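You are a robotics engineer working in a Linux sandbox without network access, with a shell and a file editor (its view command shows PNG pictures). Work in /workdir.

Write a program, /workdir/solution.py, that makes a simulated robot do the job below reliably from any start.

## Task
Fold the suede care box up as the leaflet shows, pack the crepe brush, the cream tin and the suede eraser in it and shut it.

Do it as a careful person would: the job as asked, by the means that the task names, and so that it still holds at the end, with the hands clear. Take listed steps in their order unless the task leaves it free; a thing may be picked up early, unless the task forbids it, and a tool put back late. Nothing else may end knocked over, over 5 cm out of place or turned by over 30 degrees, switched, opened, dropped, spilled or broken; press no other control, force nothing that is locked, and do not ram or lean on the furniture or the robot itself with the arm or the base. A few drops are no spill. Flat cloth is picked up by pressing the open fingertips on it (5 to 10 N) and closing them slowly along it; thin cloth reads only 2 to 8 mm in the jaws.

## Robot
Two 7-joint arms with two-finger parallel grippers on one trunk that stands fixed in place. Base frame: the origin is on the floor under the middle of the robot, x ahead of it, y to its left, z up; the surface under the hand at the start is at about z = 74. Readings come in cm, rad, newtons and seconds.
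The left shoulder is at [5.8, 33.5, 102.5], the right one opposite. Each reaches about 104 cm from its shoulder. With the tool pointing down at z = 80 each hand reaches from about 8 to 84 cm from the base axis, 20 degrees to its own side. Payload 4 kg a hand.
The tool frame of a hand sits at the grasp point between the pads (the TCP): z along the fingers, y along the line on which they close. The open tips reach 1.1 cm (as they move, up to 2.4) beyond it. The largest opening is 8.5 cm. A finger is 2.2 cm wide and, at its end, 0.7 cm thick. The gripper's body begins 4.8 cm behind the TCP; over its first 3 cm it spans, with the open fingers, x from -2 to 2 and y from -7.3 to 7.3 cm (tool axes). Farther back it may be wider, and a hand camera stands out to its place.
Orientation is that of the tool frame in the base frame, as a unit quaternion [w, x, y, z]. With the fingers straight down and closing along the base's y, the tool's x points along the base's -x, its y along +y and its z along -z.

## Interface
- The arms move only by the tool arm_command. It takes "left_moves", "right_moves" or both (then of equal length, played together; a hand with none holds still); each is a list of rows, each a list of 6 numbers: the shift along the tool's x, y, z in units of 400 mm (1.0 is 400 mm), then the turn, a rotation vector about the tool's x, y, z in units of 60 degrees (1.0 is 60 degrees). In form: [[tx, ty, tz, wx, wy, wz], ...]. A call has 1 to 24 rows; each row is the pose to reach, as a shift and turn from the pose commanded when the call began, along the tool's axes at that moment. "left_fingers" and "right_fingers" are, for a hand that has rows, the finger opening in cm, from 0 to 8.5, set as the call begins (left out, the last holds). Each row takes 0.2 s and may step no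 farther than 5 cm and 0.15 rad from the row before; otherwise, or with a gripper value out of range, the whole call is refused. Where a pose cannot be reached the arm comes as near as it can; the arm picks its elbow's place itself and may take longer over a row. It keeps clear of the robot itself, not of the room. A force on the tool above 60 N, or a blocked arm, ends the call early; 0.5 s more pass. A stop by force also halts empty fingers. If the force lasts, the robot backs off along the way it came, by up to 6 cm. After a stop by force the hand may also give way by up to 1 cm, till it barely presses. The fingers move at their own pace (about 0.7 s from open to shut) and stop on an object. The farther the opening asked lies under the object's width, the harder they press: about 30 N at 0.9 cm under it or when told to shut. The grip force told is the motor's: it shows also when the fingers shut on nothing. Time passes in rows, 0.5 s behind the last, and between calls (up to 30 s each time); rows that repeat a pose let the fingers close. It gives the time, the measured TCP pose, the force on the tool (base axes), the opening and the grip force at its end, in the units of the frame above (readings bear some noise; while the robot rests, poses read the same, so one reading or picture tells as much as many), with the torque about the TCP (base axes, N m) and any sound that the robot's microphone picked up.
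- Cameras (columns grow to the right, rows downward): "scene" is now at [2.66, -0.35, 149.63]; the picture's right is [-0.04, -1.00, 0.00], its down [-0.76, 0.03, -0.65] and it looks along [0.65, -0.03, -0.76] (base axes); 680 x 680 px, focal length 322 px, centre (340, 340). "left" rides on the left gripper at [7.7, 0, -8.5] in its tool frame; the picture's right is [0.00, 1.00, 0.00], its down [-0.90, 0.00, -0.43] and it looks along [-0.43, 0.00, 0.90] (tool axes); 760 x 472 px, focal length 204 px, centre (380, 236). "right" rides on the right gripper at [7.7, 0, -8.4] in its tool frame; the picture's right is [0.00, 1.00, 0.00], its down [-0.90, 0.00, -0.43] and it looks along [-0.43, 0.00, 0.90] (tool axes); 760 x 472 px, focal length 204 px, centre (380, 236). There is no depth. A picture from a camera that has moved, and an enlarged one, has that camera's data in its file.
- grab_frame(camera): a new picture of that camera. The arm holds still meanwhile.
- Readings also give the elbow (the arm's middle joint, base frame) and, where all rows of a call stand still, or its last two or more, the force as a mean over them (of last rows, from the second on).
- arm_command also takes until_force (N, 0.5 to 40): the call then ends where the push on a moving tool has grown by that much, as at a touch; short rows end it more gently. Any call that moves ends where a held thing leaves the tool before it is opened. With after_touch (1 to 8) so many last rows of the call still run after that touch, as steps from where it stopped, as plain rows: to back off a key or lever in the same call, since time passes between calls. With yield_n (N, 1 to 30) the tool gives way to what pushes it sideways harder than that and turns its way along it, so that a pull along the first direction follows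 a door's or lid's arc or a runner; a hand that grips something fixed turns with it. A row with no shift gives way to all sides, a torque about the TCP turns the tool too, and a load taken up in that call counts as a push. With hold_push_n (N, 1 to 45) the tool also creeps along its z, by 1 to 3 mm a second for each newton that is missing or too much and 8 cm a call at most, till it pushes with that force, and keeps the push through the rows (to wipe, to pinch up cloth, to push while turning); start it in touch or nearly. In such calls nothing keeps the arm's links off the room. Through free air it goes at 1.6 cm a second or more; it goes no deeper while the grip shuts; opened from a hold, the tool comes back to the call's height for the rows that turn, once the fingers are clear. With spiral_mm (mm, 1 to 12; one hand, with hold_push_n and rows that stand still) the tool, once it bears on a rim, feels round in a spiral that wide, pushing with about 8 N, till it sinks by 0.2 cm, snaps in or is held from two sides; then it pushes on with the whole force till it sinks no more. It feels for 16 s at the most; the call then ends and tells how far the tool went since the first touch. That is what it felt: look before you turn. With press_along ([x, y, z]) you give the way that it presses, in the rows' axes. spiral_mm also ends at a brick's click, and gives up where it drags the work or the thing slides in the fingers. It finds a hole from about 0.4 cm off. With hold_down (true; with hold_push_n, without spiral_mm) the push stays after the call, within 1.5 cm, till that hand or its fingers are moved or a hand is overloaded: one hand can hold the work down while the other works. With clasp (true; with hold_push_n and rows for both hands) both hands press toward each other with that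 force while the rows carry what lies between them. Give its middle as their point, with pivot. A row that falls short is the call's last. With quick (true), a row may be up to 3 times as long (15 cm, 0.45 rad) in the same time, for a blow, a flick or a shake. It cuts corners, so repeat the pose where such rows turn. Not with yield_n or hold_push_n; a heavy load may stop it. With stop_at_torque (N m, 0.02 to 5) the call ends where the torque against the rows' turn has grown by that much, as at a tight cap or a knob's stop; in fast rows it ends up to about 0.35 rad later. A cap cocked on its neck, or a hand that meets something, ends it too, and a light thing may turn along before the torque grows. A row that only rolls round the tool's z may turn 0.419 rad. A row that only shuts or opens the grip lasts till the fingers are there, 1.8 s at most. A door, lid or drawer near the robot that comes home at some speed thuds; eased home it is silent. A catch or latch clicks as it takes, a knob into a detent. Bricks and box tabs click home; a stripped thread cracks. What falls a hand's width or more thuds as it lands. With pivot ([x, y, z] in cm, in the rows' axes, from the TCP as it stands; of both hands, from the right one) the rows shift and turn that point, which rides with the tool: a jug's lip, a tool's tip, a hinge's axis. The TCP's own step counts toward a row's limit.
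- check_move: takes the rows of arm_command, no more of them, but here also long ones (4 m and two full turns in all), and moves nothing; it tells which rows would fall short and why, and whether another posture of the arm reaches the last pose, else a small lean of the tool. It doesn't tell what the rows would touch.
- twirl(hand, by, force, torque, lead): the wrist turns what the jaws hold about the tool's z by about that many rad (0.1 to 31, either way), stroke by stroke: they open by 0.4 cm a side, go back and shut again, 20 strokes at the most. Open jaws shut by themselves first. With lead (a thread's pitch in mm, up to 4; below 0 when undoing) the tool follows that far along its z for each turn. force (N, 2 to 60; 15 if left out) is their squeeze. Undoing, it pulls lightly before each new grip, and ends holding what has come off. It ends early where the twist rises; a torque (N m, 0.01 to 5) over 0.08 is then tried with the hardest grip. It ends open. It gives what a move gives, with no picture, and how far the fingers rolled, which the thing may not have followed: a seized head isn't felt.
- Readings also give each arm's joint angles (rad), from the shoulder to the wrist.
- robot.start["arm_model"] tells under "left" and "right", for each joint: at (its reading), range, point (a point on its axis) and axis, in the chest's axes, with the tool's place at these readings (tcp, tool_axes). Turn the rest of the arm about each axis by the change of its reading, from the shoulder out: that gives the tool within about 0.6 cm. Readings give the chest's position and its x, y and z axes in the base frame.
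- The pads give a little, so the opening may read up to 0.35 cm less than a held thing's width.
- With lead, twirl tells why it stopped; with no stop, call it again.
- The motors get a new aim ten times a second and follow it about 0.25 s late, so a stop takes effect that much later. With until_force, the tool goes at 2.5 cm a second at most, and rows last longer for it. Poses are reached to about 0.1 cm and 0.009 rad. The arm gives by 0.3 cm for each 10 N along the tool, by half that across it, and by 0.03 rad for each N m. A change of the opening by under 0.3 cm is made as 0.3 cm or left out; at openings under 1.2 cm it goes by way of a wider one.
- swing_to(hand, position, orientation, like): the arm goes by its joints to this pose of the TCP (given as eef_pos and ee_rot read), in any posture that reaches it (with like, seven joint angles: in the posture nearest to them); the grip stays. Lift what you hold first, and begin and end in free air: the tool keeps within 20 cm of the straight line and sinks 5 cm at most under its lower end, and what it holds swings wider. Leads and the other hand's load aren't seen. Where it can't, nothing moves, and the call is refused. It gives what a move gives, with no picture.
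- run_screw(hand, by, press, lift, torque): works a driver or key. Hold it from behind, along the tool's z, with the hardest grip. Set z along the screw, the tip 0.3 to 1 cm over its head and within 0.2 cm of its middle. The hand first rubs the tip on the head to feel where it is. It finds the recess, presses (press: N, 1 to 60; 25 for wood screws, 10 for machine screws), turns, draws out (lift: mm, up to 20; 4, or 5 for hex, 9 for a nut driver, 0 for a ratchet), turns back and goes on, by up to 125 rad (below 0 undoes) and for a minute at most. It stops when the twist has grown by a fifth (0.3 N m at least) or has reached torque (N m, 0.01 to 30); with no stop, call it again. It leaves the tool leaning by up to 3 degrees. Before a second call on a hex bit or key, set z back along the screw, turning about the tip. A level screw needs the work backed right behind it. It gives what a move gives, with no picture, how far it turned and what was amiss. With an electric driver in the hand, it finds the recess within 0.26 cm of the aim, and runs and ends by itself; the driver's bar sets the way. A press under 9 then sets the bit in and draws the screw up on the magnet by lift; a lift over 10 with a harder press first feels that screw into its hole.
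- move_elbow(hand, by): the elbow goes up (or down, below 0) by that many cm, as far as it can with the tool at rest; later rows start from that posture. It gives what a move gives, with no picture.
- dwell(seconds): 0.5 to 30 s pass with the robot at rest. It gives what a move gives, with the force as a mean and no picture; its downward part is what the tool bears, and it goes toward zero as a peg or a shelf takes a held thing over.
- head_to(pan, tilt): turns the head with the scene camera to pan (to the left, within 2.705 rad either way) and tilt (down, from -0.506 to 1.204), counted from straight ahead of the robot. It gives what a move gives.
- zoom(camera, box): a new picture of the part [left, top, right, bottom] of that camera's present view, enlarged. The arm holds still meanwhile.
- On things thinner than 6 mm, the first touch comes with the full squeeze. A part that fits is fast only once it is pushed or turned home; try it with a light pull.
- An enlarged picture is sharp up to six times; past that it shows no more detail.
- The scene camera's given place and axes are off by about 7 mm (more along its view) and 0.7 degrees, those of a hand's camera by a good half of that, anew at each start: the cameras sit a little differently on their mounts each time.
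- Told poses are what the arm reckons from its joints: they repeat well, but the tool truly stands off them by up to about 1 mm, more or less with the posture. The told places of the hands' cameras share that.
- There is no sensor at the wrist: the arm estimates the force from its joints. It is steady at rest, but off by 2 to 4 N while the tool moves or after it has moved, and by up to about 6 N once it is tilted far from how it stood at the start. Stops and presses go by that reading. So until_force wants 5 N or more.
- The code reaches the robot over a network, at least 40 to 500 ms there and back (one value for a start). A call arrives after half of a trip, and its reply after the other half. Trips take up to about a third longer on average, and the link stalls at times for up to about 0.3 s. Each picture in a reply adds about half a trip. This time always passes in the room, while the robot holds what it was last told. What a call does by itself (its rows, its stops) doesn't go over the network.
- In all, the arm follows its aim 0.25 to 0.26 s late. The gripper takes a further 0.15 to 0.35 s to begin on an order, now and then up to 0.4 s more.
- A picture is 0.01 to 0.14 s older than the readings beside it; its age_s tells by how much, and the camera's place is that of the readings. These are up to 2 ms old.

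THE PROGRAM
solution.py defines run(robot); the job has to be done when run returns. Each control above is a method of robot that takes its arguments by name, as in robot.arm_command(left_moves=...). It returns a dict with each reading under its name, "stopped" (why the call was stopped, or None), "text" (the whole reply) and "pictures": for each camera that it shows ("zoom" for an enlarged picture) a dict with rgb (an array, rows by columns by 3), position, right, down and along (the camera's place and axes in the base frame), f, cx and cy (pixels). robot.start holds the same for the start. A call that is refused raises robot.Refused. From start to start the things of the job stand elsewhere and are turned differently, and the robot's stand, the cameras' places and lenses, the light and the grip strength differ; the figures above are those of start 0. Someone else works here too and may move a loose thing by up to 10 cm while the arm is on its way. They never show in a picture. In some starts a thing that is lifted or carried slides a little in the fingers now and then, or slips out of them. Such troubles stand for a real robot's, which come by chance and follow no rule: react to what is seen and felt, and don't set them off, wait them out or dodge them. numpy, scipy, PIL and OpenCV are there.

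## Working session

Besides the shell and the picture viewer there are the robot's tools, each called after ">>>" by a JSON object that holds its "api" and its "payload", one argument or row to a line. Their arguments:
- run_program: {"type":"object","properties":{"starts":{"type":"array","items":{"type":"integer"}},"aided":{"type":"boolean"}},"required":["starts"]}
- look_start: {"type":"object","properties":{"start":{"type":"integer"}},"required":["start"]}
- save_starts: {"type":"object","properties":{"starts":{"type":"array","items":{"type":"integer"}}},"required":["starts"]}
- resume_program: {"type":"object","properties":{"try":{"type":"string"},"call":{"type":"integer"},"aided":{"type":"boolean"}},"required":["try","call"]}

Start 0 reads:
clock: 0.0
left_eef_pos: [49.59, 22.28, 101.2]
left_ee_rot: [0.001, 0.0, 1.0, 0.0]
left_contact_force: [0.0, 0.0, 0.0]
left_moment: [0.0, 0.0, 0.0]
left_opening: 8.53
left_finger_force: 0.0
left_joint angles: [-0.312, 0.501, -0.869, 1.499, 0.389, 1.321, 2.55]
left_elbow: [24.5, 39.81, 139.59]
right_eef_pos: [52.48, -14.12, 101.56]
right_ee_rot: [0.0, -0.001, 1.0, 0.001]
right_contact_force: [0.0, 0.0, 0.0]
right_moment: [0.0, 0.0, 0.0]
right_opening: 8.53
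right_finger_force: 0.1
right_joint angles: [-0.01, 0.578, -0.698, 1.302, 0.363, 1.388, 2.473]
right_elbow: [28.6, -33.9, 138.0]
chest position: [0.01, -0.0, 102.47]
chest axes: [[1.0, 0.0004, 0.0], [-0.0004, 1.0, 0.0], [0.0, 0.0, 1.0]]
head pan, tilt: [-0.042, 0.866]
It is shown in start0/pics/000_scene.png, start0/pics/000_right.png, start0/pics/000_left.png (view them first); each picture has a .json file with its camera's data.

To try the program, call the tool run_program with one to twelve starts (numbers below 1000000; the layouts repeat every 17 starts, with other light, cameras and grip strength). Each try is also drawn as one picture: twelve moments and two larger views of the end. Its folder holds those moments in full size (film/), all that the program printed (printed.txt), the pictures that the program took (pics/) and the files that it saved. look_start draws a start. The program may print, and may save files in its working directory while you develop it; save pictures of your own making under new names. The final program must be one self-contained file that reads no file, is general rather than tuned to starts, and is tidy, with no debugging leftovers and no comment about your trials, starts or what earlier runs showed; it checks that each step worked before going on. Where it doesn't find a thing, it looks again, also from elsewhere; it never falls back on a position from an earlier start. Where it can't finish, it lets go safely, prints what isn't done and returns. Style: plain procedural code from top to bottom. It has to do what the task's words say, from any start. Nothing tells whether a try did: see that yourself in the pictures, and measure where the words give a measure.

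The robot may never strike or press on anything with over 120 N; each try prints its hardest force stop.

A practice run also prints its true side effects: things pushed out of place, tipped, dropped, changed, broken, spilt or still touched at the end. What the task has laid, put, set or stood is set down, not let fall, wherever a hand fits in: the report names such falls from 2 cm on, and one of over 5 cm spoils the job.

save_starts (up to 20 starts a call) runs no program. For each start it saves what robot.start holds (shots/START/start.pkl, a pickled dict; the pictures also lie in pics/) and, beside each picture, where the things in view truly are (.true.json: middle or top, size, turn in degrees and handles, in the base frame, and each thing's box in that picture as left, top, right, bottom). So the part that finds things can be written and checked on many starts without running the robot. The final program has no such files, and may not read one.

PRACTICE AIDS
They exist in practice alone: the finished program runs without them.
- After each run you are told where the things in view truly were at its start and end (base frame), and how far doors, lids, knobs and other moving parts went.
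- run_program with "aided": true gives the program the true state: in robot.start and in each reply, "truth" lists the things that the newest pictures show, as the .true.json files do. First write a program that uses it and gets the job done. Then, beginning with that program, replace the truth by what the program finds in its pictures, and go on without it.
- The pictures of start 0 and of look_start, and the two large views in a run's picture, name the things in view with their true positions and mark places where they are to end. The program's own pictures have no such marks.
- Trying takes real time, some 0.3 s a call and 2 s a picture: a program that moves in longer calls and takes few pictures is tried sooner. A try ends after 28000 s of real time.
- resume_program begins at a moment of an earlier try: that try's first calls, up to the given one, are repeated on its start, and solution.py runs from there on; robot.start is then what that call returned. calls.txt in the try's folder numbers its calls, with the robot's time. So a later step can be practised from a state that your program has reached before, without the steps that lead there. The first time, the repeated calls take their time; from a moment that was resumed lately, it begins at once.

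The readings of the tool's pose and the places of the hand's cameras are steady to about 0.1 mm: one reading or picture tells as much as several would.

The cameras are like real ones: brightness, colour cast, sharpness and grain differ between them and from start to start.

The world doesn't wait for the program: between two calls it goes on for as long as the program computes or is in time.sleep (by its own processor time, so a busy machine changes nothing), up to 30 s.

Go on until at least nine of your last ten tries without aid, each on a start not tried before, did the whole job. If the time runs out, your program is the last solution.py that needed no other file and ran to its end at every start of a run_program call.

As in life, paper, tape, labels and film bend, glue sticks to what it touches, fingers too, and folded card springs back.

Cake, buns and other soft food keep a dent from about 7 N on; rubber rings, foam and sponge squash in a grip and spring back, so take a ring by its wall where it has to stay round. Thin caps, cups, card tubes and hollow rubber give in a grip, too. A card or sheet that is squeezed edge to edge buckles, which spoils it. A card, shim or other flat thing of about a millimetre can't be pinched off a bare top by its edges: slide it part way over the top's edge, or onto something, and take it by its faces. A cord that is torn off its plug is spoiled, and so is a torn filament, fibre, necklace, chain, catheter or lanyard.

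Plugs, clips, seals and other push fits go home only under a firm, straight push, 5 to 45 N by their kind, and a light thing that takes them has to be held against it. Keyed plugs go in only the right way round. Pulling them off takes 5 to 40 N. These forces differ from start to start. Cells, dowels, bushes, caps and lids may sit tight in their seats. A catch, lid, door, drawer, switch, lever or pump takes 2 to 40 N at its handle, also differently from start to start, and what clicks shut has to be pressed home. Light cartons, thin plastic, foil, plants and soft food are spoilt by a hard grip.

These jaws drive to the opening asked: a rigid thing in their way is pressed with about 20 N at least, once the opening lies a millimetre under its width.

```bash
cd /workdir && ls -laR . | head -50 && cat start0/pics/*.json && nproc && free -g
```

```text
.:
total 16
drwxr-xr-x  4 agent agent 4096 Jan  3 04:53 .
drwxr-xr-x 22 root  root  4096 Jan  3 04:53 ..
drwxr-xr-x  2 agent agent 4096 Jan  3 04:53 pics
drwxr-xr-x  3 agent agent 4096 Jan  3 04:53 start0

./pics:
total 8
drwxr-xr-x 2 agent agent 4096 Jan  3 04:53 .
drwxr-xr-x 4 agent agent 4096 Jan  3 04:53 ..

./start0:
total 12
drwxr-xr-x 3 agent agent 4096 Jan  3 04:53 .
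drwxr-xr-x 4 agent agent 4096 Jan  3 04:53 ..
drwxr-xr-x 2 agent agent 4096 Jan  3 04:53 pics

./start0/pics:
total 1620
drwxr-xr-x 2 agent agent   4096 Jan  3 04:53 .
drwxr-xr-x 3 agent agent   4096 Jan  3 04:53 ..
-rw-r--r-- 1 agent agent    195 Jan  1  1970 000_left.json
-rw-r--r-- 1 agent agent 440055 Jan  1  1970 000_left.png
-rw-r--r-- 1 agent agent    193 Jan  1  1970 000_right.json
-rw-r--r-- 1 agent agent 483819 Jan  1  1970 000_right.png
-rw-r--r-- 1 agent agent    196 Jan  1  1970 000_scene.json
-rw-r--r-- 1 agent agent 707704 Jan  1  1970 000_scene.png
{"position": [41.83, 22.02, 109.66], "right": [0.0002, 1.0, -0.0003], "down": [0.9016, -0.0001, 0.4325], "along": [0.4325, -0.0003, -0.9016], "f": 204.1, "cx": 380.0, "cy": 236.0, "age_s": 0.045}{"position": [44.8, -14.08, 110.09], "right": [-0.0009, 1.0, 0.0012], "down": [0.9025, 0.0003, 0.4306], "along": [0.4306, 0.0015, -0.9025], "f": 204.1, "cx": 380.0, "cy": 236.0, "age_s": 0.027}{"position": [2.66, -0.35, 149.63], "right": [-0.0414, -0.9991, 0.0], "down": [-0.7609, 0.0315, -0.6481], "along": [0.6476, -0.0268, -0.7615], "f": 321.6, "cx": 340.0, "cy": 340.0, "age_s": 0.019}2
               total        used        free      shared  buff/cache   available
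Mem:               3           0           3           0           0           3
Swap:              0           0           0
```

View /workdir/start0/pics/000_scene.png

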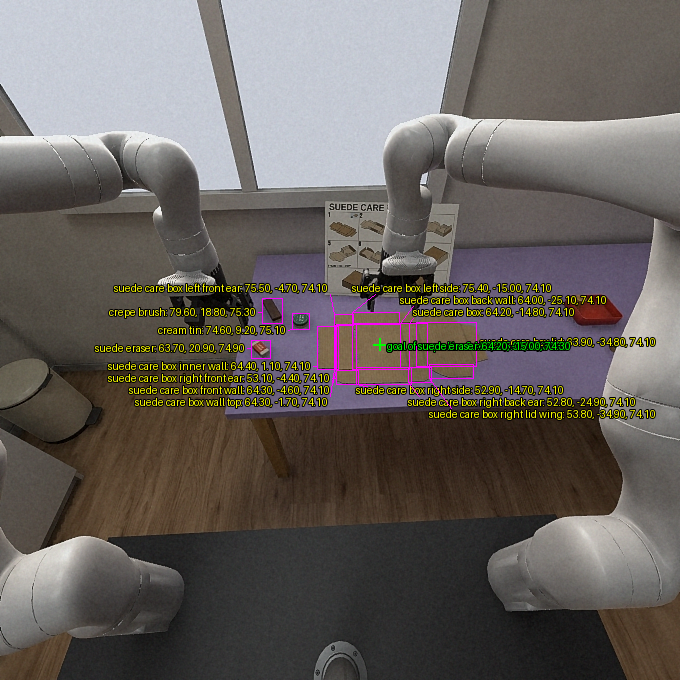

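View /workdir/start0/pics/000_right.png

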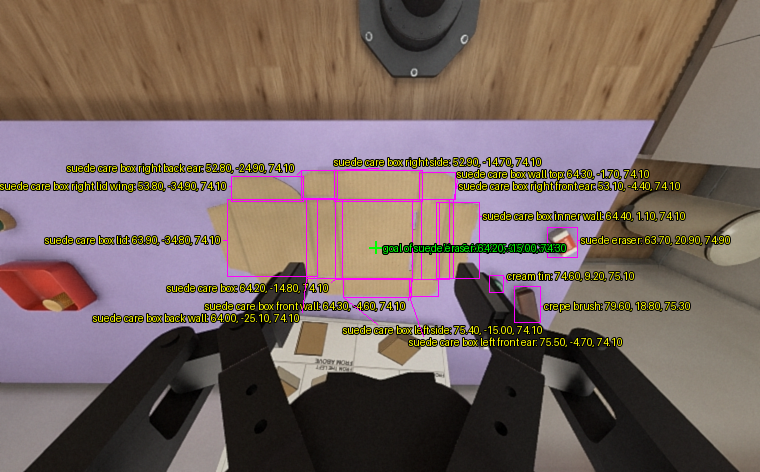

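View /workdir/start0/pics/000_left.png

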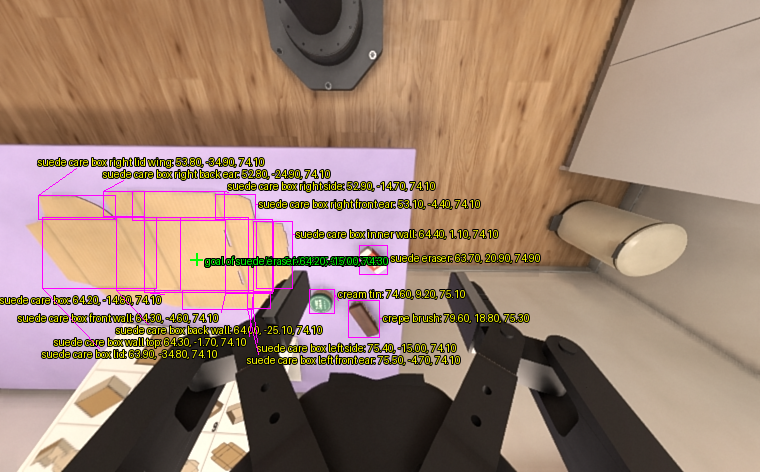

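>>> {"api": "save_starts", "payload": {
  "starts": [0,1,2,3,4,5,6,7,8,9,10,11,12,13,14,15,16]
}}

```text
shots/0: start.pkl, pics/000_scene.true.json, pics/000_right.true.json, pics/000_left.true.json
shots/1: start.pkl, pics/000_scene.true.json, pics/000_right.true.json, pics/000_left.true.json
shots/2: start.pkl, pics/000_scene.true.json, pics/000_right.true.json, pics/000_left.true.json
shots/3: start.pkl, pics/000_scene.true.json, pics/000_right.true.json, pics/000_left.true.json
shots/4: start.pkl, pics/000_scene.true.json, pics/000_right.true.json, pics/000_left.true.json
shots/5: start.pkl, pics/000_scene.true.json, pics/000_right.true.json, pics/000_left.true.json
shots/6: start.pkl, pics/000_scene.true.json, pics/000_right.true.json, pics/000_left.true.json
shots/7: start.pkl, pics/000_scene.true.json, pics/000_right.true.json, pics/000_left.true.json
shots/8: start.pkl, pics/000_scene.true.json, pics/000_right.true.json, pics/000_left.true.json
shots/9: start.pkl, pics/000_scene.true.json, pics/000_right.true.json, pics/000_left.true.json
shots/10: start.pkl, pics/000_scene.true.json, pics/000_right.true.json, pics/000_left.true.json
shots/11: start.pkl, pics/000_scene.true.json, pics/000_right.true.json, pics/000_left.true.json
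shots/12: start.pkl, pics/000_scene.true.json, pics/000_right.true.json, pics/000_left.true.json
shots/13: start.pkl, pics/000_scene.true.json, pics/000_right.true.json, pics/000_left.true.json
shots/14: start.pkl, pics/000_scene.true.json, pics/000_right.true.json, pics/000_left.true.json
shots/15: start.pkl, pics/000_scene.true.json, pics/000_right.true.json, pics/000_left.true.json
shots/16: start.pkl, pics/000_scene.true.json, pics/000_right.true.json, pics/000_left.true.json
```

```bash
cd /workdir && ls -R shots | head -40; cat shots/0/pics/*scene.true.json; python3 -c "import mujoco" ; pip list 2>/dev/null
```

```text
shots:
0
1
10
11
12
13
14
15
16
2
3
4
5
6
7
8
9

shots/0:
pics
start.pkl

shots/0/pics:
000_left.json
000_left.png
000_left.true.json
000_right.json
000_right.png
000_right.true.json
000_scene.json
000_scene.png
000_scene.true.json

shots/1:
pics
start.pkl

shots/1/pics:
000_left.json
{"time_s": 0.0, "things": [{"name": "suede care box", "centre": [64.2, -14.8, 74.1], "size": [17.3, 15.3, 0.3], "yaw": 179.0, "tilt": 0, "foot_top_z": [74.0, 74.3], "box": [352, 323, 409, 369]}, {"name": "crepe brush", "centre": [79.6, 18.8, 75.3], "size": [10.0, 3.4, 2.6], "yaw": 26.0, "tilt": 0, "foot_top_z": [74.0, 76.6], "box": [262, 298, 282, 323]}, {"name": "suede care box inside", "top": [64.2, -15.0, 74.3], "size": [14.6, 11.6], "yaw": 179.0}, {"name": "cream tin", "centre": [74.6, 9.2, 75.1], "size": [5.2, 5.2, 2.2], "yaw": 177.0, "tilt": 0, "foot_top_z": [74.0, 76.2], "box": [292, 313, 309, 329]}, {"name": "suede eraser", "centre": [63.7, 20.9, 74.9], "size": [5.8, 2.7, 1.9], "yaw": -138.0, "tilt": 0, "foot_top_z": [74.0, 75.9], "box": [251, 340, 270, 358]}, {"name": "suede care box right side", "centre": [52.9, -14.7, 74.1], "moves": "turns", "axis": [0.01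, 1.0, 0.0], "pivot": [55.5, -14.7, 74.1], "now": -0.0, "shut_open": [90.0, 0.0], "box": [356, 367, 411, 384]}, {"name": "suede care box right front ear", "centre": [53.1, -4.4, 74.1], "handles": [[53.6, -2.2, 74.1]], "moves": "turns", "axis": [1.0, -0.01, 0.0], "pivot": [53.0, -7.4, 74.1], "now": -0.0, "shut_open": [90.0, 0.0], "box": [336, 370, 358, 384]}, {"name": "suede care box right back ear", "centre": [52.8, -24.9, 74.1], "handles": [[53.2, -27.1, 74.1]], "moves": "turns", "axis": [-1.0, 0.01, 0.0], "pivot": [52.8, -22.0, 74.1], "now": 0.0, "shut_open": [90.0, 0.0], "box": [408, 367, 431, 382]}, {"name": "suede care box front wall", "centre": [64.3, -4.6, 74.1], "moves": "turns", "axis": [1.0, -0.01, 0.0], "pivot": [64.3, -7.2, 74.1], "now": -0.0, "shut_open": [90.0, 0.0], "box": [336, 324, 356, 370]}, {"name": "suede care box back wall", "centre": [64.0, -25.1, 74.1], "moves": "turns", "axis": [-1.0, 0.01, 0.0], "pivot": [64.1, -22.5, 74.1], "now": -0.0, "shut_open": [90.0, 0.0], "box": [400, 323, 427, 367]}, {"name": "suede care box wall top", "centre": [64.3, -1.7, 74.1], "moves": "turns", "axis": [1.0, -0.01, 0.0], "pivot": [64.3, -2.1, 74.1], "now": -0.0, "shut_open": [90.0, 0.0], "box": [334, 326, 338, 369]}, {"name": "suede care box inner wall", "centre": [64.4, 1.1, 74.1], "handles": [[64.4, 2.8, 74.1]], "moves": "turns", "axis": [1.0, -0.01, 0.0], "pivot": [64.3, -1.4, 74.1], "now": -0.0, "shut_open": [90.0, 0.0], "box": [317, 326, 335, 369]}, {"name": "suede care box right lid wing", "centre": [53.8, -34.9, 74.1], "handles": [[52.2, -36.1, 74.1]], "moves": "turns", "axis": [0.01, 1.0, 0.0], "pivot": [55.7, -34.7, 74.1], "now": 0.0, "shut_open": [90.0, 0.0], "box": [429, 364, 473, 378]}, {"name": "suede care box left side", "centre": [75.4, -15.0, 74.1],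 "moves": "turns", "axis": [-0.01, -1.0, 0.0], "pivot": [72.8, -14.9, 74.1], "now": -0.0, "shut_open": [90.0, 0.0], "box": [352, 312, 399, 324]}, {"name": "suede care box lid", "centre": [63.9, -34.8, 74.1], "moves": "turns", "axis": [-1.0, 0.01, 0.0], "pivot": [64.0, -27.6, 74.1], "now": 0.0, "shut_open": [90.0, 0.0], "box": [416, 322, 476, 366]}, {"name": "suede care box left front ear", "centre": [75.5, -4.7, 74.1], "handles": [[74.5, -2.5, 74.1]], "moves": "turns", "axis": [1.0, -0.01, 0.0], "pivot": [75.5, -7.7, 74.1], "now": -0.0, "shut_open": [90.0, 0.0], "box": [334, 314, 353, 325]}]}
```

```bash
cd /workdir && python3 -c "
import json,glob,pickle
for s in range(17):
    T={}
    for f in glob.glob(f'shots/{s}/pics/*.true.json'):
        for t in json.load(open(f))['things']: T[t['name']]=t
    print('---',s)
    for n,t in T.items():
        if 'moves' not in t: print('  ',n,t.get('centre',t.get('top')),t['size'],t['yaw'])
    d=pickle.load(open(f'shots/{s}/start.pkl','rb'))
    print(d['left_eef_pos'],d['right_eef_pos'],d['chest position'],d['head pan, tilt'])
print(d.keys())
print(d['arm_model'])
print(d['text'])
"; python3 -V; python3 -c "import cv2,scipy,numpy;print(cv2.__version__,scipy.__version__,numpy.__version__)"; python3 -c "import matplotlib"
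```

```text
--- 0
   suede care box [64.2, -14.8, 74.1] [17.3, 15.3, 0.3] 179.0
   crepe brush [79.6, 18.8, 75.3] [10.0, 3.4, 2.6] 26.0
   suede care box inside [64.2, -15.0, 74.3] [14.6, 11.6] 179.0
   cream tin [74.6, 9.2, 75.1] [5.2, 5.2, 2.2] 177.0
   suede eraser [63.7, 20.9, 74.9] [5.8, 2.7, 1.9] -138.0
[49.59, 22.28, 101.2] [52.48, -14.12, 101.56] [0.01, -0.0, 102.47] [-0.042, 0.866]
--- 1
   suede care box [62.3, -25.4, 74.1] [17.3, 15.3, 0.3] 178.0
   crepe brush [73.0, 2.0, 75.3] [10.0, 3.4, 2.6] -142.0
   suede care box inside [62.3, -25.6, 74.3] [14.6, 11.6] 178.0
   cream tin [87.2, 11.2, 75.1] [5.2, 5.2, 2.2] -35.0
   suede eraser [53.3, -1.1, 74.9] [5.8, 2.7, 1.9] -130.0
[53.55, 9.18, 98.39] [46.98, -27.33, 101.65] [0.01, 0.01, 102.47] [-0.075, 0.822]
--- 2
   suede care box [63.0, -13.6, 74.1] [17.3, 15.3, 0.3] -178.0
   crepe brush [66.3, 24.7, 75.3] [10.0, 3.4, 2.6] -1.0
   suede care box inside [63.0, -13.8, 74.3] [14.6, 11.6] -178.0
   cream tin [63.1, 11.5, 75.1] [5.2, 5.2, 2.2] 102.0
   suede eraser [53.3, 9.9, 74.9] [5.8, 2.7, 1.9] 9.0
[53.18, 33.23, 99.85] [49.85, -21.55, 99.82] [-0.01, 0.0, 102.47] [0.063, 0.894]
--- 3
   suede care box [63.2, -21.4, 74.1] [17.3, 15.3, 0.3] 168.0
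   crepe brush [49.4, 13.2, 75.3] [10.0, 3.4, 2.6] -159.0
   suede care box inside [63.2, -21.5, 74.3] [14.6, 11.6] 168.0
   cream tin [62.3, 4.0, 75.1] [5.2, 5.2, 2.2] 90.0
   suede eraser [51.6, 1.5, 74.9] [5.8, 2.7, 1.9] -59.0
[45.02, 9.35, 106.8] [55.74, -36.36, 98.71] [-0.0, -0.01, 102.47] [0.045, 0.773]
--- 4
   suede care box [62.0, -8.6, 74.1] [17.3, 15.3, 0.3] 157.0
   crepe brush [89.0, 11.1, 75.3] [10.0, 3.4, 2.6] 163.0
   suede care box inside [61.9, -8.8, 74.3] [14.6, 11.6] 157.0
   cream tin [68.4, 25.2, 75.1] [5.2, 5.2, 2.2] 178.0
   suede eraser [54.0, 20.5, 74.9] [5.8, 2.7, 1.9] 46.0
[49.64, 22.17, 101.89] [52.01, -15.71, 103.99] [0.01, 0.01, 102.47] [0.038, 0.785]
--- 5
   suede care box [69.9, -14.6, 74.1] [17.3, 15.3, 0.3] 148.0
   crepe brush [70.3, 25.2, 75.3] [10.0, 3.4, 2.6] -11.0
   suede care box inside [69.8, -14.7, 74.3] [14.6, 11.6] 148.0
   cream tin [54.0, 21.1, 75.1] [5.2, 5.2, 2.2] -64.0
   suede eraser [58.0, 2.9, 74.9] [5.8, 2.7, 1.9] 80.0
[48.53, 24.29, 104.56] [49.97, -21.4, 103.06] [-0.01, -0.0, 102.48] [-0.003, 0.888]
--- 6
   suede care box [57.7, -1.5, 74.1] [17.3, 15.3, 0.3] 167.0
   crepe brush [74.9, 19.2, 75.3] [10.0, 3.4, 2.6] -165.0
   suede care box inside [57.7, -1.7, 74.3] [14.6, 11.6] 167.0
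   cream tin [67.6, 29.5, 75.1] [5.2, 5.2, 2.2] 36.0
   suede eraser [82.0, -2.2, 74.9] [5.8, 2.7, 1.9] 172.0
[42.02, 18.87, 106.91] [52.62, -13.5, 97.22] [-0.0, 0.0, 102.48] [0.098, 0.766]
--- 7
   suede care box [64.2, -6.2, 74.1] [17.3, 15.3, 0.3] 165.0
   crepe brush [90.8, 24.3, 75.3] [10.0, 3.4, 2.6] 52.0
   suede care box inside [64.1, -6.4, 74.3] [14.6, 11.6] 165.0
   cream tin [77.8, 16.7, 75.1] [5.2, 5.2, 2.2] 68.0
   suede eraser [67.9, 20.6, 74.9] [5.8, 2.7, 1.9] 151.0
[48.16, 25.05, 99.9] [50.84, -19.18, 102.5] [0.0, 0.01, 102.47] [-0.037, 0.984]
--- 8
   suede care box [66.2, -25.7, 74.1] [17.3, 15.3, 0.3] 166.0
   crepe brush [65.3, 2.9, 75.3] [10.0, 3.4, 2.6] 103.0
   suede care box inside [66.2, -25.9, 74.3] [14.6, 11.6] 166.0
   cream tin [51.8, 3.8, 75.1] [5.2, 5.2, 2.2] -150.0
   suede eraser [56.9, 15.4, 74.9] [5.8, 2.7, 1.9] -91.0
[52.41, 14.09, 99.65] [47.22, -26.8, 101.33] [-0.01, 0.0, 102.48] [-0.157, 0.916]
--- 9
   suede care box [61.3, -15.5, 74.1] [17.3, 15.3, 0.3] -178.0
   crepe brush [83.7, 2.4, 75.3] [10.0, 3.4, 2.6] 105.0
   suede care box inside [61.3, -15.6, 74.3] [14.6, 11.6] -178.0
   cream tin [69.4, 25.9, 75.1] [5.2, 5.2, 2.2] 131.0
   suede eraser [53.1, 18.9, 74.9] [5.8, 2.7, 1.9] -159.0
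[49.62, 22.04, 106.34] [51.18, -18.35, 100.44] [0.01, 0.0, 102.47] [0.19, 0.81]
--- 10
   suede care box [64.3, -10.4, 74.1] [17.3, 15.3, 0.3] 169.0
   crepe brush [50.1, 14.1, 75.3] [10.0, 3.4, 2.6] 157.0
   suede care box inside [64.3, -10.6, 74.3] [14.6, 11.6] 169.0
   cream tin [64.6, 15.4, 75.1] [5.2, 5.2, 2.2] 18.0
   suede eraser [55.8, 27.2, 74.9] [5.8, 2.7, 1.9] 47.0
[47.45, 26.45, 105.23] [51.11, -18.31, 98.56] [-0.01, 0.01, 102.49] [-0.133, 0.873]
--- 11
   suede care box [64.7, -22.1, 74.1] [17.3, 15.3, 0.3] -157.0
   crepe brush [86.1, 10.1, 75.3] [10.0, 3.4, 2.6] 164.0
   suede care box inside [64.8, -22.2, 74.3] [14.6, 11.6] -157.0
   cream tin [67.8, 19.2, 75.1] [5.2, 5.2, 2.2] 83.0
   suede eraser [62.5, 7.9, 74.9] [5.8, 2.7, 1.9] -145.0
[43.44, 15.11, 106.85] [50.12, -20.91, 98.17] [-0.01, 0.01, 102.51] [0.07, 0.693]
--- 12
   suede care box [64.5, 4.1, 74.1] [17.3, 15.3, 0.3] 179.0
   crepe brush [79.9, 33.8, 75.3] [10.0, 3.4, 2.6] 84.0
   suede care box inside [64.5, 3.9, 74.3] [14.6, 11.6] 179.0
   cream tin [71.2, 30.6, 75.1] [5.2, 5.2, 2.2] 43.0
   suede eraser [62.8, 28.5, 74.9] [5.8, 2.7, 1.9] -54.0
[45.93, 42.71, 101.86] [44.57, -11.18, 105.66] [-0.0, 0.0, 102.48] [0.059, 0.967]
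--- 13
   suede care box [57.7, -23.8, 74.1] [17.3, 15.3, 0.3] -179.0
   crepe brush [55.0, 2.6, 75.3] [10.0, 3.4, 2.6] 91.0
   suede care box inside [57.7, -24.0, 74.3] [14.6, 11.6] -179.0
   cream tin [82.7, 5.9, 75.1] [5.2, 5.2, 2.2] -2.0
   suede eraser [64.2, 5.3, 74.9] [5.8, 2.7, 1.9] -16.0
[44.54, 11.49, 103.65] [44.35, -31.38, 105.52] [-0.01, -0.01, 102.49] [-0.112, 0.918]
--- 14
   suede care box [65.0, -18.1, 74.1] [17.3, 15.3, 0.3] 148.0
   crepe brush [71.6, 14.4, 75.3] [10.0, 3.4, 2.6] -38.0
   suede care box inside [64.9, -18.2, 74.3] [14.6, 11.6] 148.0
   cream tin [81.4, 21.9, 75.1] [5.2, 5.2, 2.2] 7.0
   suede eraser [53.3, 25.4, 74.9] [5.8, 2.7, 1.9] 104.0
[51.0, 18.71, 97.35] [51.87, -16.16, 103.37] [0.02, 0.01, 102.47] [-0.066, 0.904]
--- 15
   suede care box [64.7, -24.4, 74.1] [17.3, 15.3, 0.3] 175.0
   crepe brush [89.2, 15.2, 75.3] [10.0, 3.4, 2.6] -110.0
   suede care box inside [64.7, -24.5, 74.3] [14.6, 11.6] 175.0
   cream tin [65.9, -0.6, 75.1] [5.2, 5.2, 2.2] 88.0
   suede eraser [60.2, 8.4, 74.9] [5.8, 2.7, 1.9] -31.0
[44.32, 12.28, 105.84] [51.25, -28.82, 102.95] [-0.0, -0.01, 102.48] [-0.234, 1.007]
--- 16
   suede care box [65.9, -22.9, 74.1] [17.3, 15.3, 0.3] -159.0
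   crepe brush [72.9, 4.4, 75.3] [10.0, 3.4, 2.6] 167.0
   suede care box inside [65.9, -23.0, 74.3] [14.6, 11.6] -159.0
   cream tin [66.6, 17.1, 75.1] [5.2, 5.2, 2.2] 52.0
   suede eraser [57.5, 9.9, 74.9] [5.8, 2.7, 1.9] 78.0
[50.19, 20.77, 98.25] [48.46, -24.62, 101.37] [-0.0, 0.01, 102.49] [-0.204, 0.82]
dict_keys(['stopped', 'text', 'clock', 'left_eef_pos', 'left_ee_rot', 'left_contact_force', 'left_moment', 'left_opening', 'left_finger_force', 'left_joint angles', 'left_elbow', 'right_eef_pos', 'right_ee_rot', 'right_contact_force', 'right_moment', 'right_opening', 'right_finger_force', 'right_joint angles', 'right_elbow', 'chest position', 'chest axes', 'head pan, tilt', 'pictures', 'arm_model'])
{'left': {'at': [-0.1295, 0.48066, -0.60511, 1.53345, 0.28239, 1.2151, 2.61974], 'range': [[-3.05433, 3.05433], [-2.19911, 2.19911], [-3.05433, 3.05433], [0.03491, 2.53073], [-3.05433, 3.05433], [-2.04204, 2.04204], [-3.05433, 3.05433]], 'point': [[6.0, 33.0, -12.84], [5.93, 33.53, 0.0], [15.49, 35.42, 18.65], [24.89, 36.12, 37.48], [41.59, 25.81, 30.41], [50.19, 20.85, 26.74], [50.19, 20.8, 9.99]], 'axis': [[0.0, 0.0, -1.0], [-0.1291, 0.9916, 0.0], [0.4585, 0.0597, 0.8867], [0.3939, 0.8807, -0.263], [0.8132, -0.4673, -0.3469], [0.4977, 0.8674, -0.0018], [0.0004, -0.0022, -1.0]], 'slides': [False, False, False, False, False, False, False], 'tcp': [50.2, 20.77, -4.21], 'tool_axes': [[-1.0, -0.001, -0.0004], [-0.001, 1.0, -0.0022], [0.0004, -0.0022, -1.0]]}, 'right': {'at': [-0.41574, 0.4777, -0.92956, 1.54741, 0.3913, 1.31319, 2.58117], 'range': [[-3.05433, 3.05433], [-2.19911, 2.19911], [-3.05433, 3.05433], [0.03491, 2.53073], [-3.05433, 3.05433], [-2.04204, 2.04204], [-3.05433, 3.05433]], 'point': [[6.0, -33.0, -12.84], [5.78, -33.49, 0.0], [14.37, -37.98, 18.68], [22.96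, -41.35, 37.6], [39.77, -30.11, 32.54], [48.44, -24.64, 29.85], [48.44, -24.63, 13.1]], 'axis': [[0.0, 0.0, 1.0], [0.4038, 0.9148, 0.0], [-0.4206, 0.1856, -0.8881], [-0.4095, 0.8346, 0.3684], [-0.8192, -0.5142, 0.2542], [-0.5317, 0.8469, -0.0005], [-0.0007, 0.0001, 1.0]], 'slides': [False, False, False, False, False, False, False], 'tcp': [48.45, -24.63, -1.1], 'tool_axes': [[-1.0, -0.0003, -0.0007], [-0.0003, 1.0, -0.0001], [0.0007, -0.0001, -1.0]]}}
clock: 0.0
left_eef_pos: [50.19, 20.77, 98.25]
left_ee_rot: [0.0, -0.001, 1.0, -0.001]
left_contact_force: [0.0, 0.0, 0.0]
left_moment: [0.0, 0.0, 0.0]
left_opening: 8.53
left_finger_force: 0.0
left_joint angles: [-0.129, 0.48, -0.606, 1.534, 0.283, 1.215, 2.62]
left_elbow: [24.92, 36.1, 140.0]
right_eef_pos: [48.46, -24.62, 101.37]
right_ee_rot: [0.0, 0.0, 1.0, 0.0]
right_contact_force: [0.0, 0.0, 0.0]
right_moment: [0.0, 0.0, 0.0]
right_opening: 8.53
right_finger_force: 0.0
right_joint angles: [-0.415, 0.478, -0.93, 1.548, 0.391, 1.312, 2.581]
right_elbow: [23.0, -41.41, 140.1]
chest position: [-0.0, 0.01, 102.49]
chest axes: [[1.0, 0.0, 0.0], [0.0, 1.0, 0.0], [0.0, 0.0, 1.0]]
head pan, tilt: [-0.204, 0.82]
Python 3.13.15
4.12.0 1.16.1 2.3.5Traceback (most recent call last):
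  File "<string>", line 1, in <module>
    import matplotlib
ModuleNotFoundError: No module named 'matplotlib'
```

```bash
cd /workdir && mkdir -p v && python3 -c "
from PIL import Image
W=Image.new('RGB',(4*480,5*300))
for s in range(17):
    im=Image.open(f'shots/{s}/pics/000_scene.png').crop((130,170,570,445)).resize((480,300))
    W.paste(im,((s%4)*480,(s//4)*300))
W.save('v/all.png')
"
```

```text
(no output)
```

View /workdir/v/all.png

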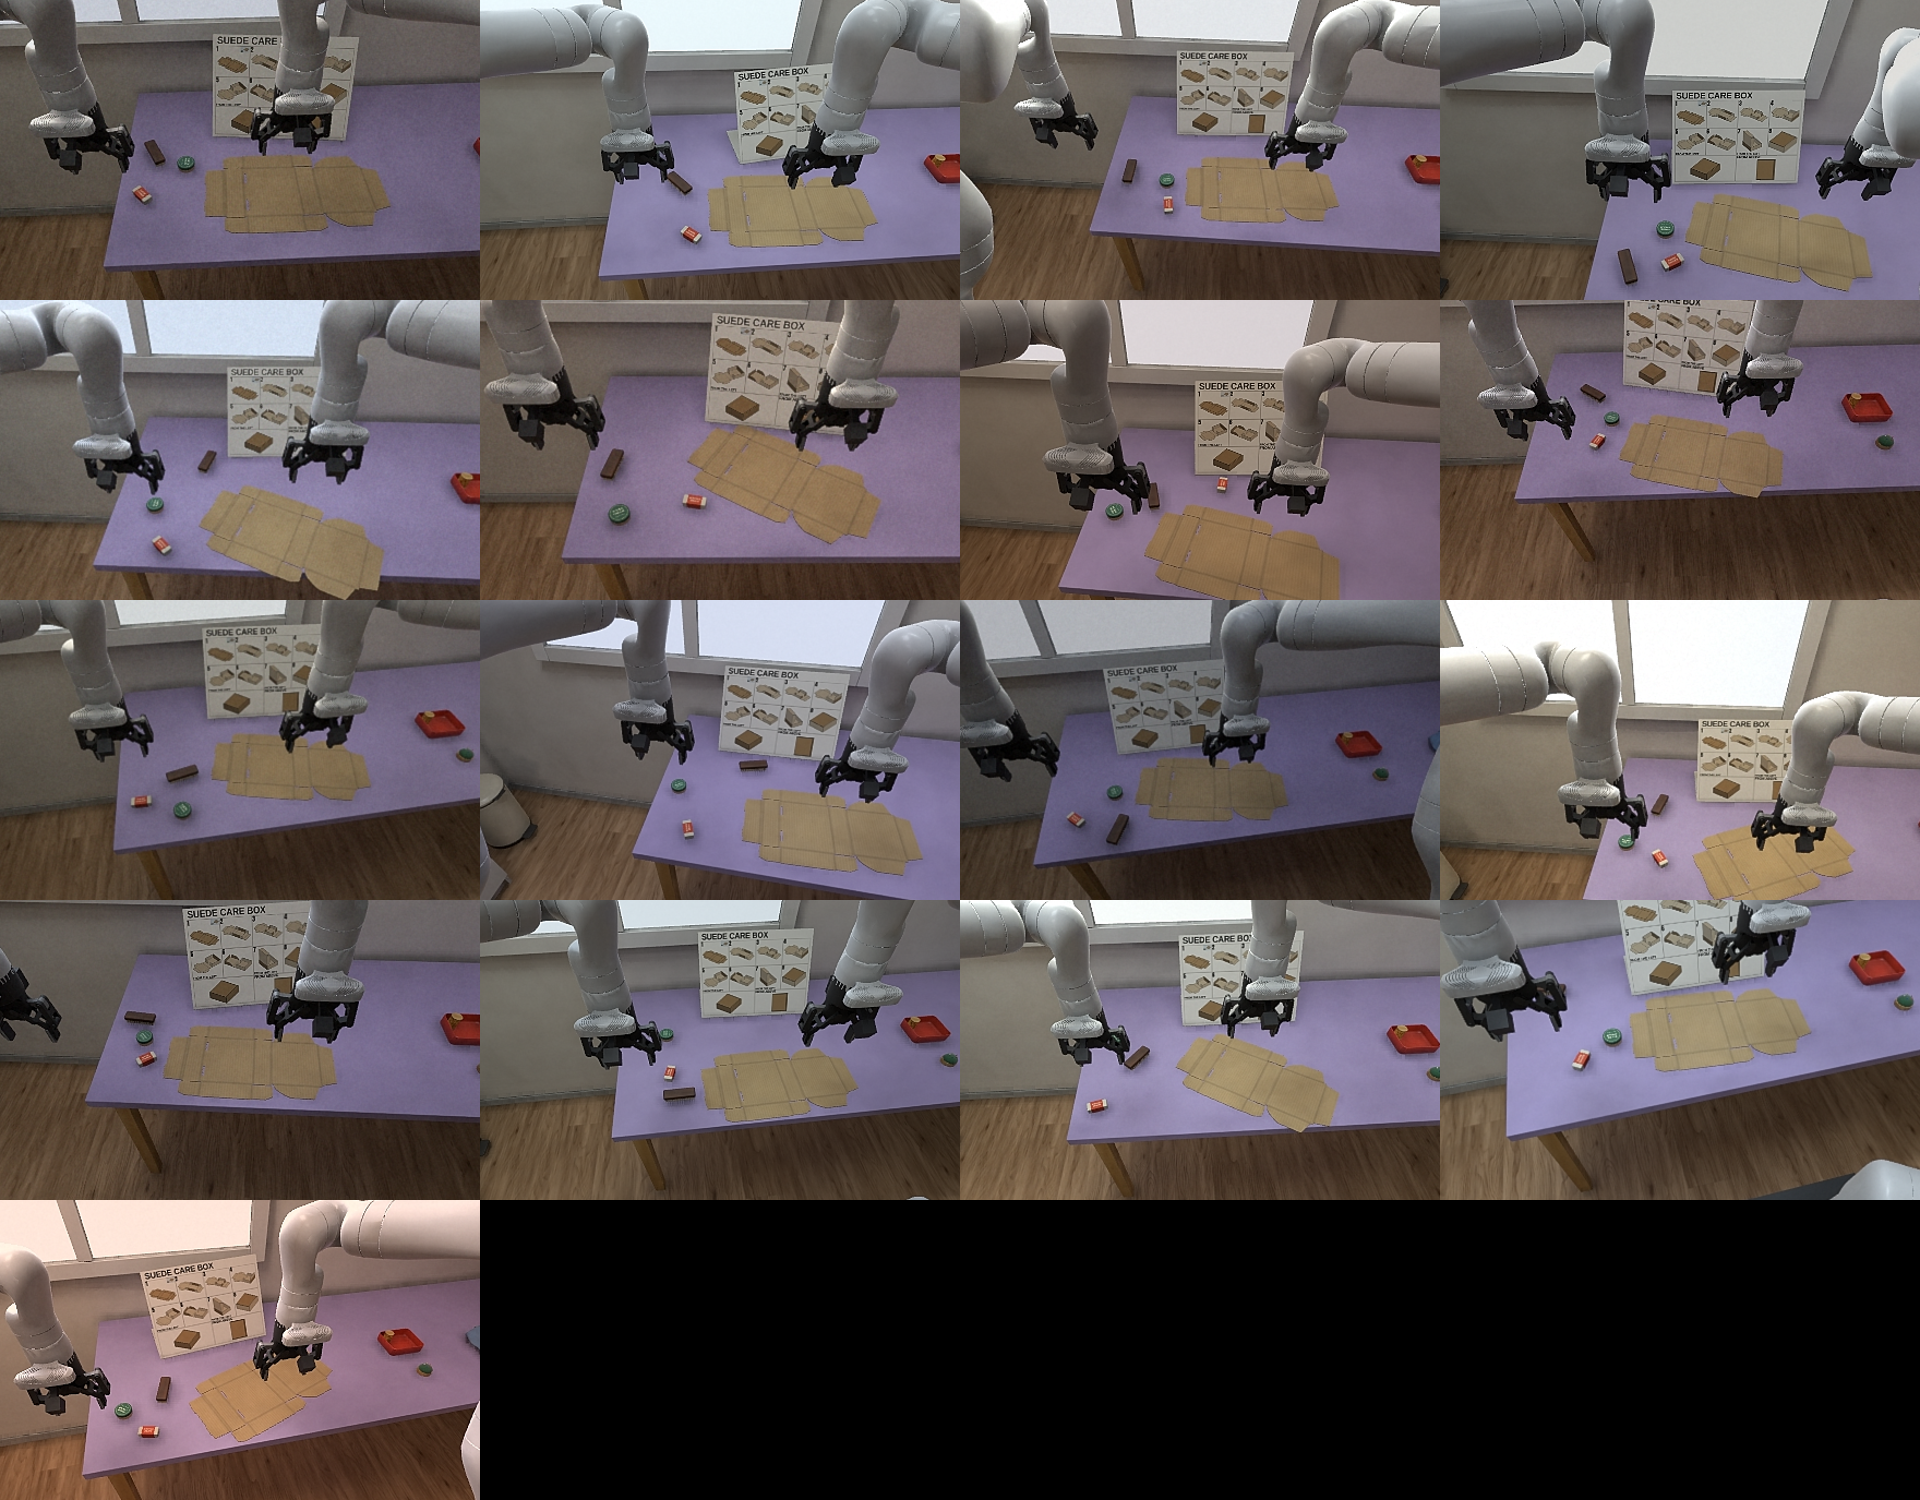

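```bash
cd /workdir && cat > lib.py <<'EOF'
import numpy as np, json, pickle
from scipy.spatial.transform import Rotation as Rot, Slerp
from PIL import Image

def quat_R(q): return Rot.from_quat([q[1],q[2],q[3],q[0]]).as_matrix()
def R_quat(R):
    q=Rot.from_matrix(R).as_quat(); return [q[3],q[0],q[1],q[2]]
def save(p,name):
    Image.fromarray(np.asarray(p['rgb']).astype(np.uint8)).save(name+'.png')
    json.dump({k:(np.asarray(v).tolist()) for k,v in p.items() if k!='rgb'},open(name+'.json','w'))
EOF
cat lib.py > solution.py; cat >> solution.py <<'EOF'
def run(robot):
    s=robot.start
    print(json.dumps(s['truth'],indent=0))
    rows=[[0,-0.03*i,0,0,0,0] for i in range(1,19)]
    r=robot.arm_command(right_moves=rows)
    print(r.keys(), r['text'], r['pictures'].keys())
    r=robot.grab_frame(camera='scene')
    print(json.dumps(r['truth']))
    r=robot.zoom(camera='scene',box=[285,195,405,315])
    save(r['pictures']['zoom'],'leaf')
    r=robot.zoom(camera='scene',box=[290,265,450,425])
    save(r['pictures']['zoom'],'blank')
EOF
```

```text
(no output)
```

>>> {"api": "run_program", "payload": {
  "starts": [2],
  "aided": true
}}

```text
start 2: the program ran to its end; ended at 5 s after 4 calls; force stops 0; side effects: none; picture: runs/002_start2/film.png
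truly, at the start (base frame, cm): suede care box middle [63.0, -13.6, 74.1], turned -178.0 degrees; crepe brush middle [66.3, 24.7, 75.3], turned -1.0 degrees; suede care box inside top [63.0, -13.8, 74.3], turned -178.0 degrees; cream tin middle [63.1, 11.5, 75.1], turned 102.0 degrees; suede eraser middle [53.3, 9.9, 74.9], turned 9.0 degrees; suede care box right back ear middle [52.1, -24.1, 74.1], turned to 0.0 degrees (shut 90.0, open 0.0); suede care box right side middle [51.8, -14.0, 74.1], turned to -0.0 degrees (shut 90.0, open 0.0); suede care box right lid wing middle [53.4, -34.2, 74.1], turned to 0.0 degrees (shut 90.0, open 0.0); suede care box back wall middle [63.3, -23.9, 74.1], turned to -0.0 degrees (shut 90.0, open 0.0); suede care box right front ear middle [51.5, -3.7, 74.1], turned to -0.0 degrees (shut 90.0, open 0.0); suede care box lid middle [63.6, -33.6, 74.1], turned to 0.0 degrees (shut 90.0, open 0.0); suede care box front wall middle [62.7, -3.4, 74.1], turned to -0.0 degrees (shut 90.0, open 0.0); suede care box wall top middle [62.6, -0.5, 74.1], turned to -0.0 degrees (shut 90.0, open 0.0); suede care box left back ear middle [74.5, -23.5, 74.1], turned to 0.0 degrees (shut 90.0, open 0.0); suede care box lid flap middle [63.8, -42.8, 74.1], turned to 0.0 degrees (shut 90.0, open 0.0); suede care box left side middle [74.2, -13.3, 74.1], turned to -0.0 degrees (shut 90.0, open 0.0)
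truly, at the end (base frame, cm): suede care box middle [63.0, -13.6, 74.1], turned -178.0 degrees; crepe brush middle [66.3, 24.7, 75.3], turned -1.0 degrees; suede care box inside top [63.0, -13.8, 74.3], turned -178.0 degrees; cream tin middle [63.1, 11.5, 75.1], turned 102.0 degrees; suede eraser middle [53.3, 9.9, 74.9], turned 9.0 degrees; suede care box right lid wing middle [53.4, -34.2, 74.1], turned to 0.0 degrees (shut 90.0, open 0.0); suede care box lid flap middle [63.8, -42.8, 74.1], turned to 0.0 degrees (shut 90.0, open 0.0); suede care box lid middle [63.6, -33.6, 74.1], turned to 0.0 degrees (shut 90.0, open 0.0); suede care box right back ear middle [52.1, -24.1, 74.1], turned to 0.0 degrees (shut 90.0, open 0.0); suede care box back wall middle [63.3, -23.9, 74.1], turned to -0.0 degrees (shut 90.0, open 0.0); suede care box left lid wing middle [73.7, -33.6, 74.1], turned to 0.0 degrees (shut 90.0, open 0.0); suede care box right side middle [51.8, -14.0, 74.1], turned to -0.0 degrees (shut 90.0, open 0.0); suede care box left back ear middle [74.5, -23.5, 74.1], turned to 0.0 degrees (shut 90.0, open 0.0); suede care box inner wall middle [62.5, 2.3, 74.1], turned to -0.0 degrees (shut 90.0, open 0.0); suede care box wall top middle [62.6, -0.5, 74.1], turned to -0.0 degrees (shut 90.0, open 0.0)
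truly, parts that move: suede care box right back ear turns from 90 (shut) to 0 (open) degrees: 0 at the start, 0 to 0 on the way, 0 at the end; suede care box right side turns from 90 (shut) to 0 (open) degrees: -0 at the start, -0 to -0 on the way, -0 at the end; suede care box right lid wing turns from 90 (shut) to 0 (open) degrees: 0 at the start, 0 to 0 on the way, 0 at the end; suede care box back wall turns from 90 (shut) to 0 (open) degrees: -0 at the start, -0 to -0 on the way, -0 at the end; suede care box right front ear turns from 90 (shut) to 0 (open) degrees: -0 at the start, -0 to -0 on the way, -0 at the end; suede care box lid turns from 90 (shut) to 0 (open) degrees: 0 at the start, 0 to 0 on the way, 0 at the end; suede care box front wall turns from 90 (shut) to 0 (open) degrees: -0 at the start, -0 to -0 on the way, -0 at the end; suede care box wall top turns from 90 (shut) to 0 (open) degrees: -0 at the start, -0 to -0 on the way, -0 at the end
": [66.3, 24.7, 75.3], "size": [10.0, 3.4, 2.6], "yaw": -1.0, "tilt": 0, "foot_top_z": [74.0, 76.6]}, {"name": "suede care box inside", "top": [63.0, -13.8, 74.3], "size": [14.6, 11.6], "yaw": -178.0}, {"name": "cream tin", "centre": [63.1, 11.5, 75.1], "size": [5.2, 5.2, 2.2], "yaw": 102.0, "tilt": 0, "foot_top_z": [74.0, 76.2]}, {"name": "suede eraser", "centre": [53.3, 9.9, 74.9], "size": [5.8, 2.7, 1.9], "yaw": 9.0, "tilt": 0, "foot_top_z": [74.0, 75.9]}, {"name": "suede care box right lid wing", "centre": [53.4, -34.2, 74.1], "handles": [[51.9, -35.4, 74.1]], "moves": "turns", "axis": [-0.03, 1.0, 0.0], "pivot": [55.4, -33.8, 74.1], "now": 0.0, "shut_open": [90.0, 0.0]}, {"name": "suede care box lid flap", "centre": [63.8, -42.8, 74.1], "handles": [[63.9, -44.2, 74.1]], "moves": "turns", "axis": [-1.0,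 -0.03, 0.0], "pivot": [63.8, -40.7, 74.1], "now": 0.0, "shut_open": [90.0, 0.0]}, {"name": "suede care box lid", "centre": [63.6, -33.6, 74.1], "moves": "turns", "axis": [-1.0, -0.03, 0.0], "pivot": [63.4, -26.4, 74.1], "now": 0.0, "shut_open": [90.0, 0.0]}, {"name": "suede care box right back ear", "centre": [52.1, -24.1, 74.1], "handles": [[52.6, -26.3, 74.1]], "moves": "turns", "axis": [-1.0, -0.03, 0.0], "pivot": [51.9, -21.3, 74.1], "now": 0.0, "shut_open": [90.0, 0.0]}, {"name": "suede care box back wall", "centre": [63.3, -23.9, 74.1], "moves": "turns", "axis": [-1.0, -0.03, 0.0], "pivot": [63.2, -21.3, 74.1], "now": -0.0, "shut_open": [90.0, 0.0]}, {"name": "suede care box left lid wing", "centre": [73.7, -33.6, 74.1], "handles": [[75.3, -34.7, 74.1]], "moves": "turns", "axis": [0.03, -1.0, 0.0], "pivot": [71.8, -33.3, 74.1], "now": 0.0, "shut_open": [90.0, 0.0]}, {"name": "suede care box right side", "centre": [51.8, -14.0, 74.1], "moves": "turns", "axis": [-0.03, 1.0, 0.0], "pivot": [54.3, -13.9, 74.1], "now": -0.0, "shut_open": [90.0, 0.0]}, {"name": "suede care box left back ear", "centre": [74.5, -23.5, 74.1], "handles": [[73.5, -25.7, 74.1]], "moves": "turns", "axis": [-1.0, -0.03, 0.0], "pivot": [74.5, -20.6, 74.1], "now": 0.0, "shut_open": [90.0, 0.0]}, {"name": "suede care box inner wall", "centre": [62.5, 2.3, 74.1], "handles": [[62.4, 4.0, 74.1]], "moves": "turns", "axis": [1.0, 0.03, 0.0], "pivot": [62.6, -0.2, 74.1], "now": -0.0, "shut_open": [90.0, 0.0]}, {"name": "suede care box wall top", "centre": [62.6, -0.5, 74.1], "moves": "turns", "axis": [1.0, 0.03, 0.0], "pivot": [62.6, -0.9, 74.1], "now": -0.0, "shut_open": [90.0, 0.0]}]
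```

```bash
cd /workdir && ls -R runs/002_start2; cat runs/002_start2/calls.txt; grep -v '^[-0-9"{}]' runs/002_start2/printed.txt | grep -v '^\]' | cut -c1-600 | head -40
```

```text
runs/002_start2:
blank.json
blank.png
calls.txt
film
film.png
leaf.json
leaf.png
pics
printed.txt
solution.py

runs/002_start2/film:
00_0s.png
01_0s.png
02_0s.png
03_4s.png
04_4s.png
05_4s.png
06_4s.png
07_4s.png
08_4s.png
09_5s.png
10_5s.png
11_5s.png

runs/002_start2/pics:
000_left.json
000_left.png
000_right.json
000_right.png
000_scene.json
000_scene.png
002_scene.json
002_scene.png
003_zoom.json
003_zoom.png
004_zoom.json
004_zoom.png
1 4.2 s arm_command
2 4.3 s grab_frame
3 4.4 s zoom
4 4.9 s zoom
[
[
[
[
[
[
dict_keys(['stopped', 'text', 'clock', 'left_eef_pos', 'left_ee_rot', 'left_contact_force', 'left_moment', 'left_opening', 'left_finger_force', 'left_joint angles', 'left_elbow', 'right_eef_pos', 'right_ee_rot', 'right_contact_force', 'right_moment', 'right_opening', 'right_finger_force', 'right_joint angles', 'right_elbow', "right joints allow a turn about the tool's z of", 'chest position', 'chest axes', 'head pan, tilt', 'truth', 'pictures']) clock: 4.2
left_eef_pos: [53.19, 33.23, 99.85]
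left_ee_rot: [0.001, 0.0, 1.0, 0.0]
left_contact_force: [0.1, -0.3, 0.1]
left_moment: [0.03, 0.01, 0.0]
left_opening: 8.53
left_finger_force: 0.1
left_joint angles: [0.515, 0.504, 0.829, 1.491, -0.379, 1.311, -2.793]
left_elbow: [24.4, 23.41, 139.09]
right_eef_pos: [49.83, -43.15, 99.83]
right_ee_rot: [0.0, -0.001, 1.0, 0.001]
right_contact_force: [2.2, -1.3, -0.5]
right_moment: [0.22, 0.45, -0.01]
right_opening: 8.53
right_finger_force: 0.1
right_joint angles: [-0.876, 0.6, -1.08, 1.52, 0.536, 1.344, 2.89]
right_elbow: [20.28, -51.51, 137.49]
right joints allow a turn about the tool's z of: [6.283, -0.698]
chest position: [-0.01, 0.0, 102.47]
chest axes: [[1.0, 0.0, 0.0], [0.0, 1.0, 0.0], [0.0, 0.0, 1.0]]
head pan, tilt: [0.063, 0.894] dict_keys([])
[{"name": "suede care box", "centre": [63.0, -13.6, 74.1], "size": [17.3, 15.3, 0.3], "yaw": -178.0, "tilt": 0, "foot_top_z": [74.0, 74.3]}, {"name": "crepe brush", "centre": [66.3, 24.7, 75.3], "size": [10.0, 3.4, 2.6], "yaw": -1.0, "tilt": 0, "foot_top_z": [74.0, 76.6]}, {"name": "suede care box inside", "top": [63.0, -13.8, 74.3], "size": [14.6, 11.6], "yaw": -178.0}, {"name": "cream tin", "centre": [63.1, 11.5, 75.1], "size": [5.2, 5.2, 2.2], "yaw": 102.0, "tilt": 0, "foot_top_z": [74.0, 76.2]}, {"name": "suede eraser", "centre": [53.3, 9.9, 74.9], "size": [5.8, 2.7, 1.9], "yaw": 9.0, "til
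```

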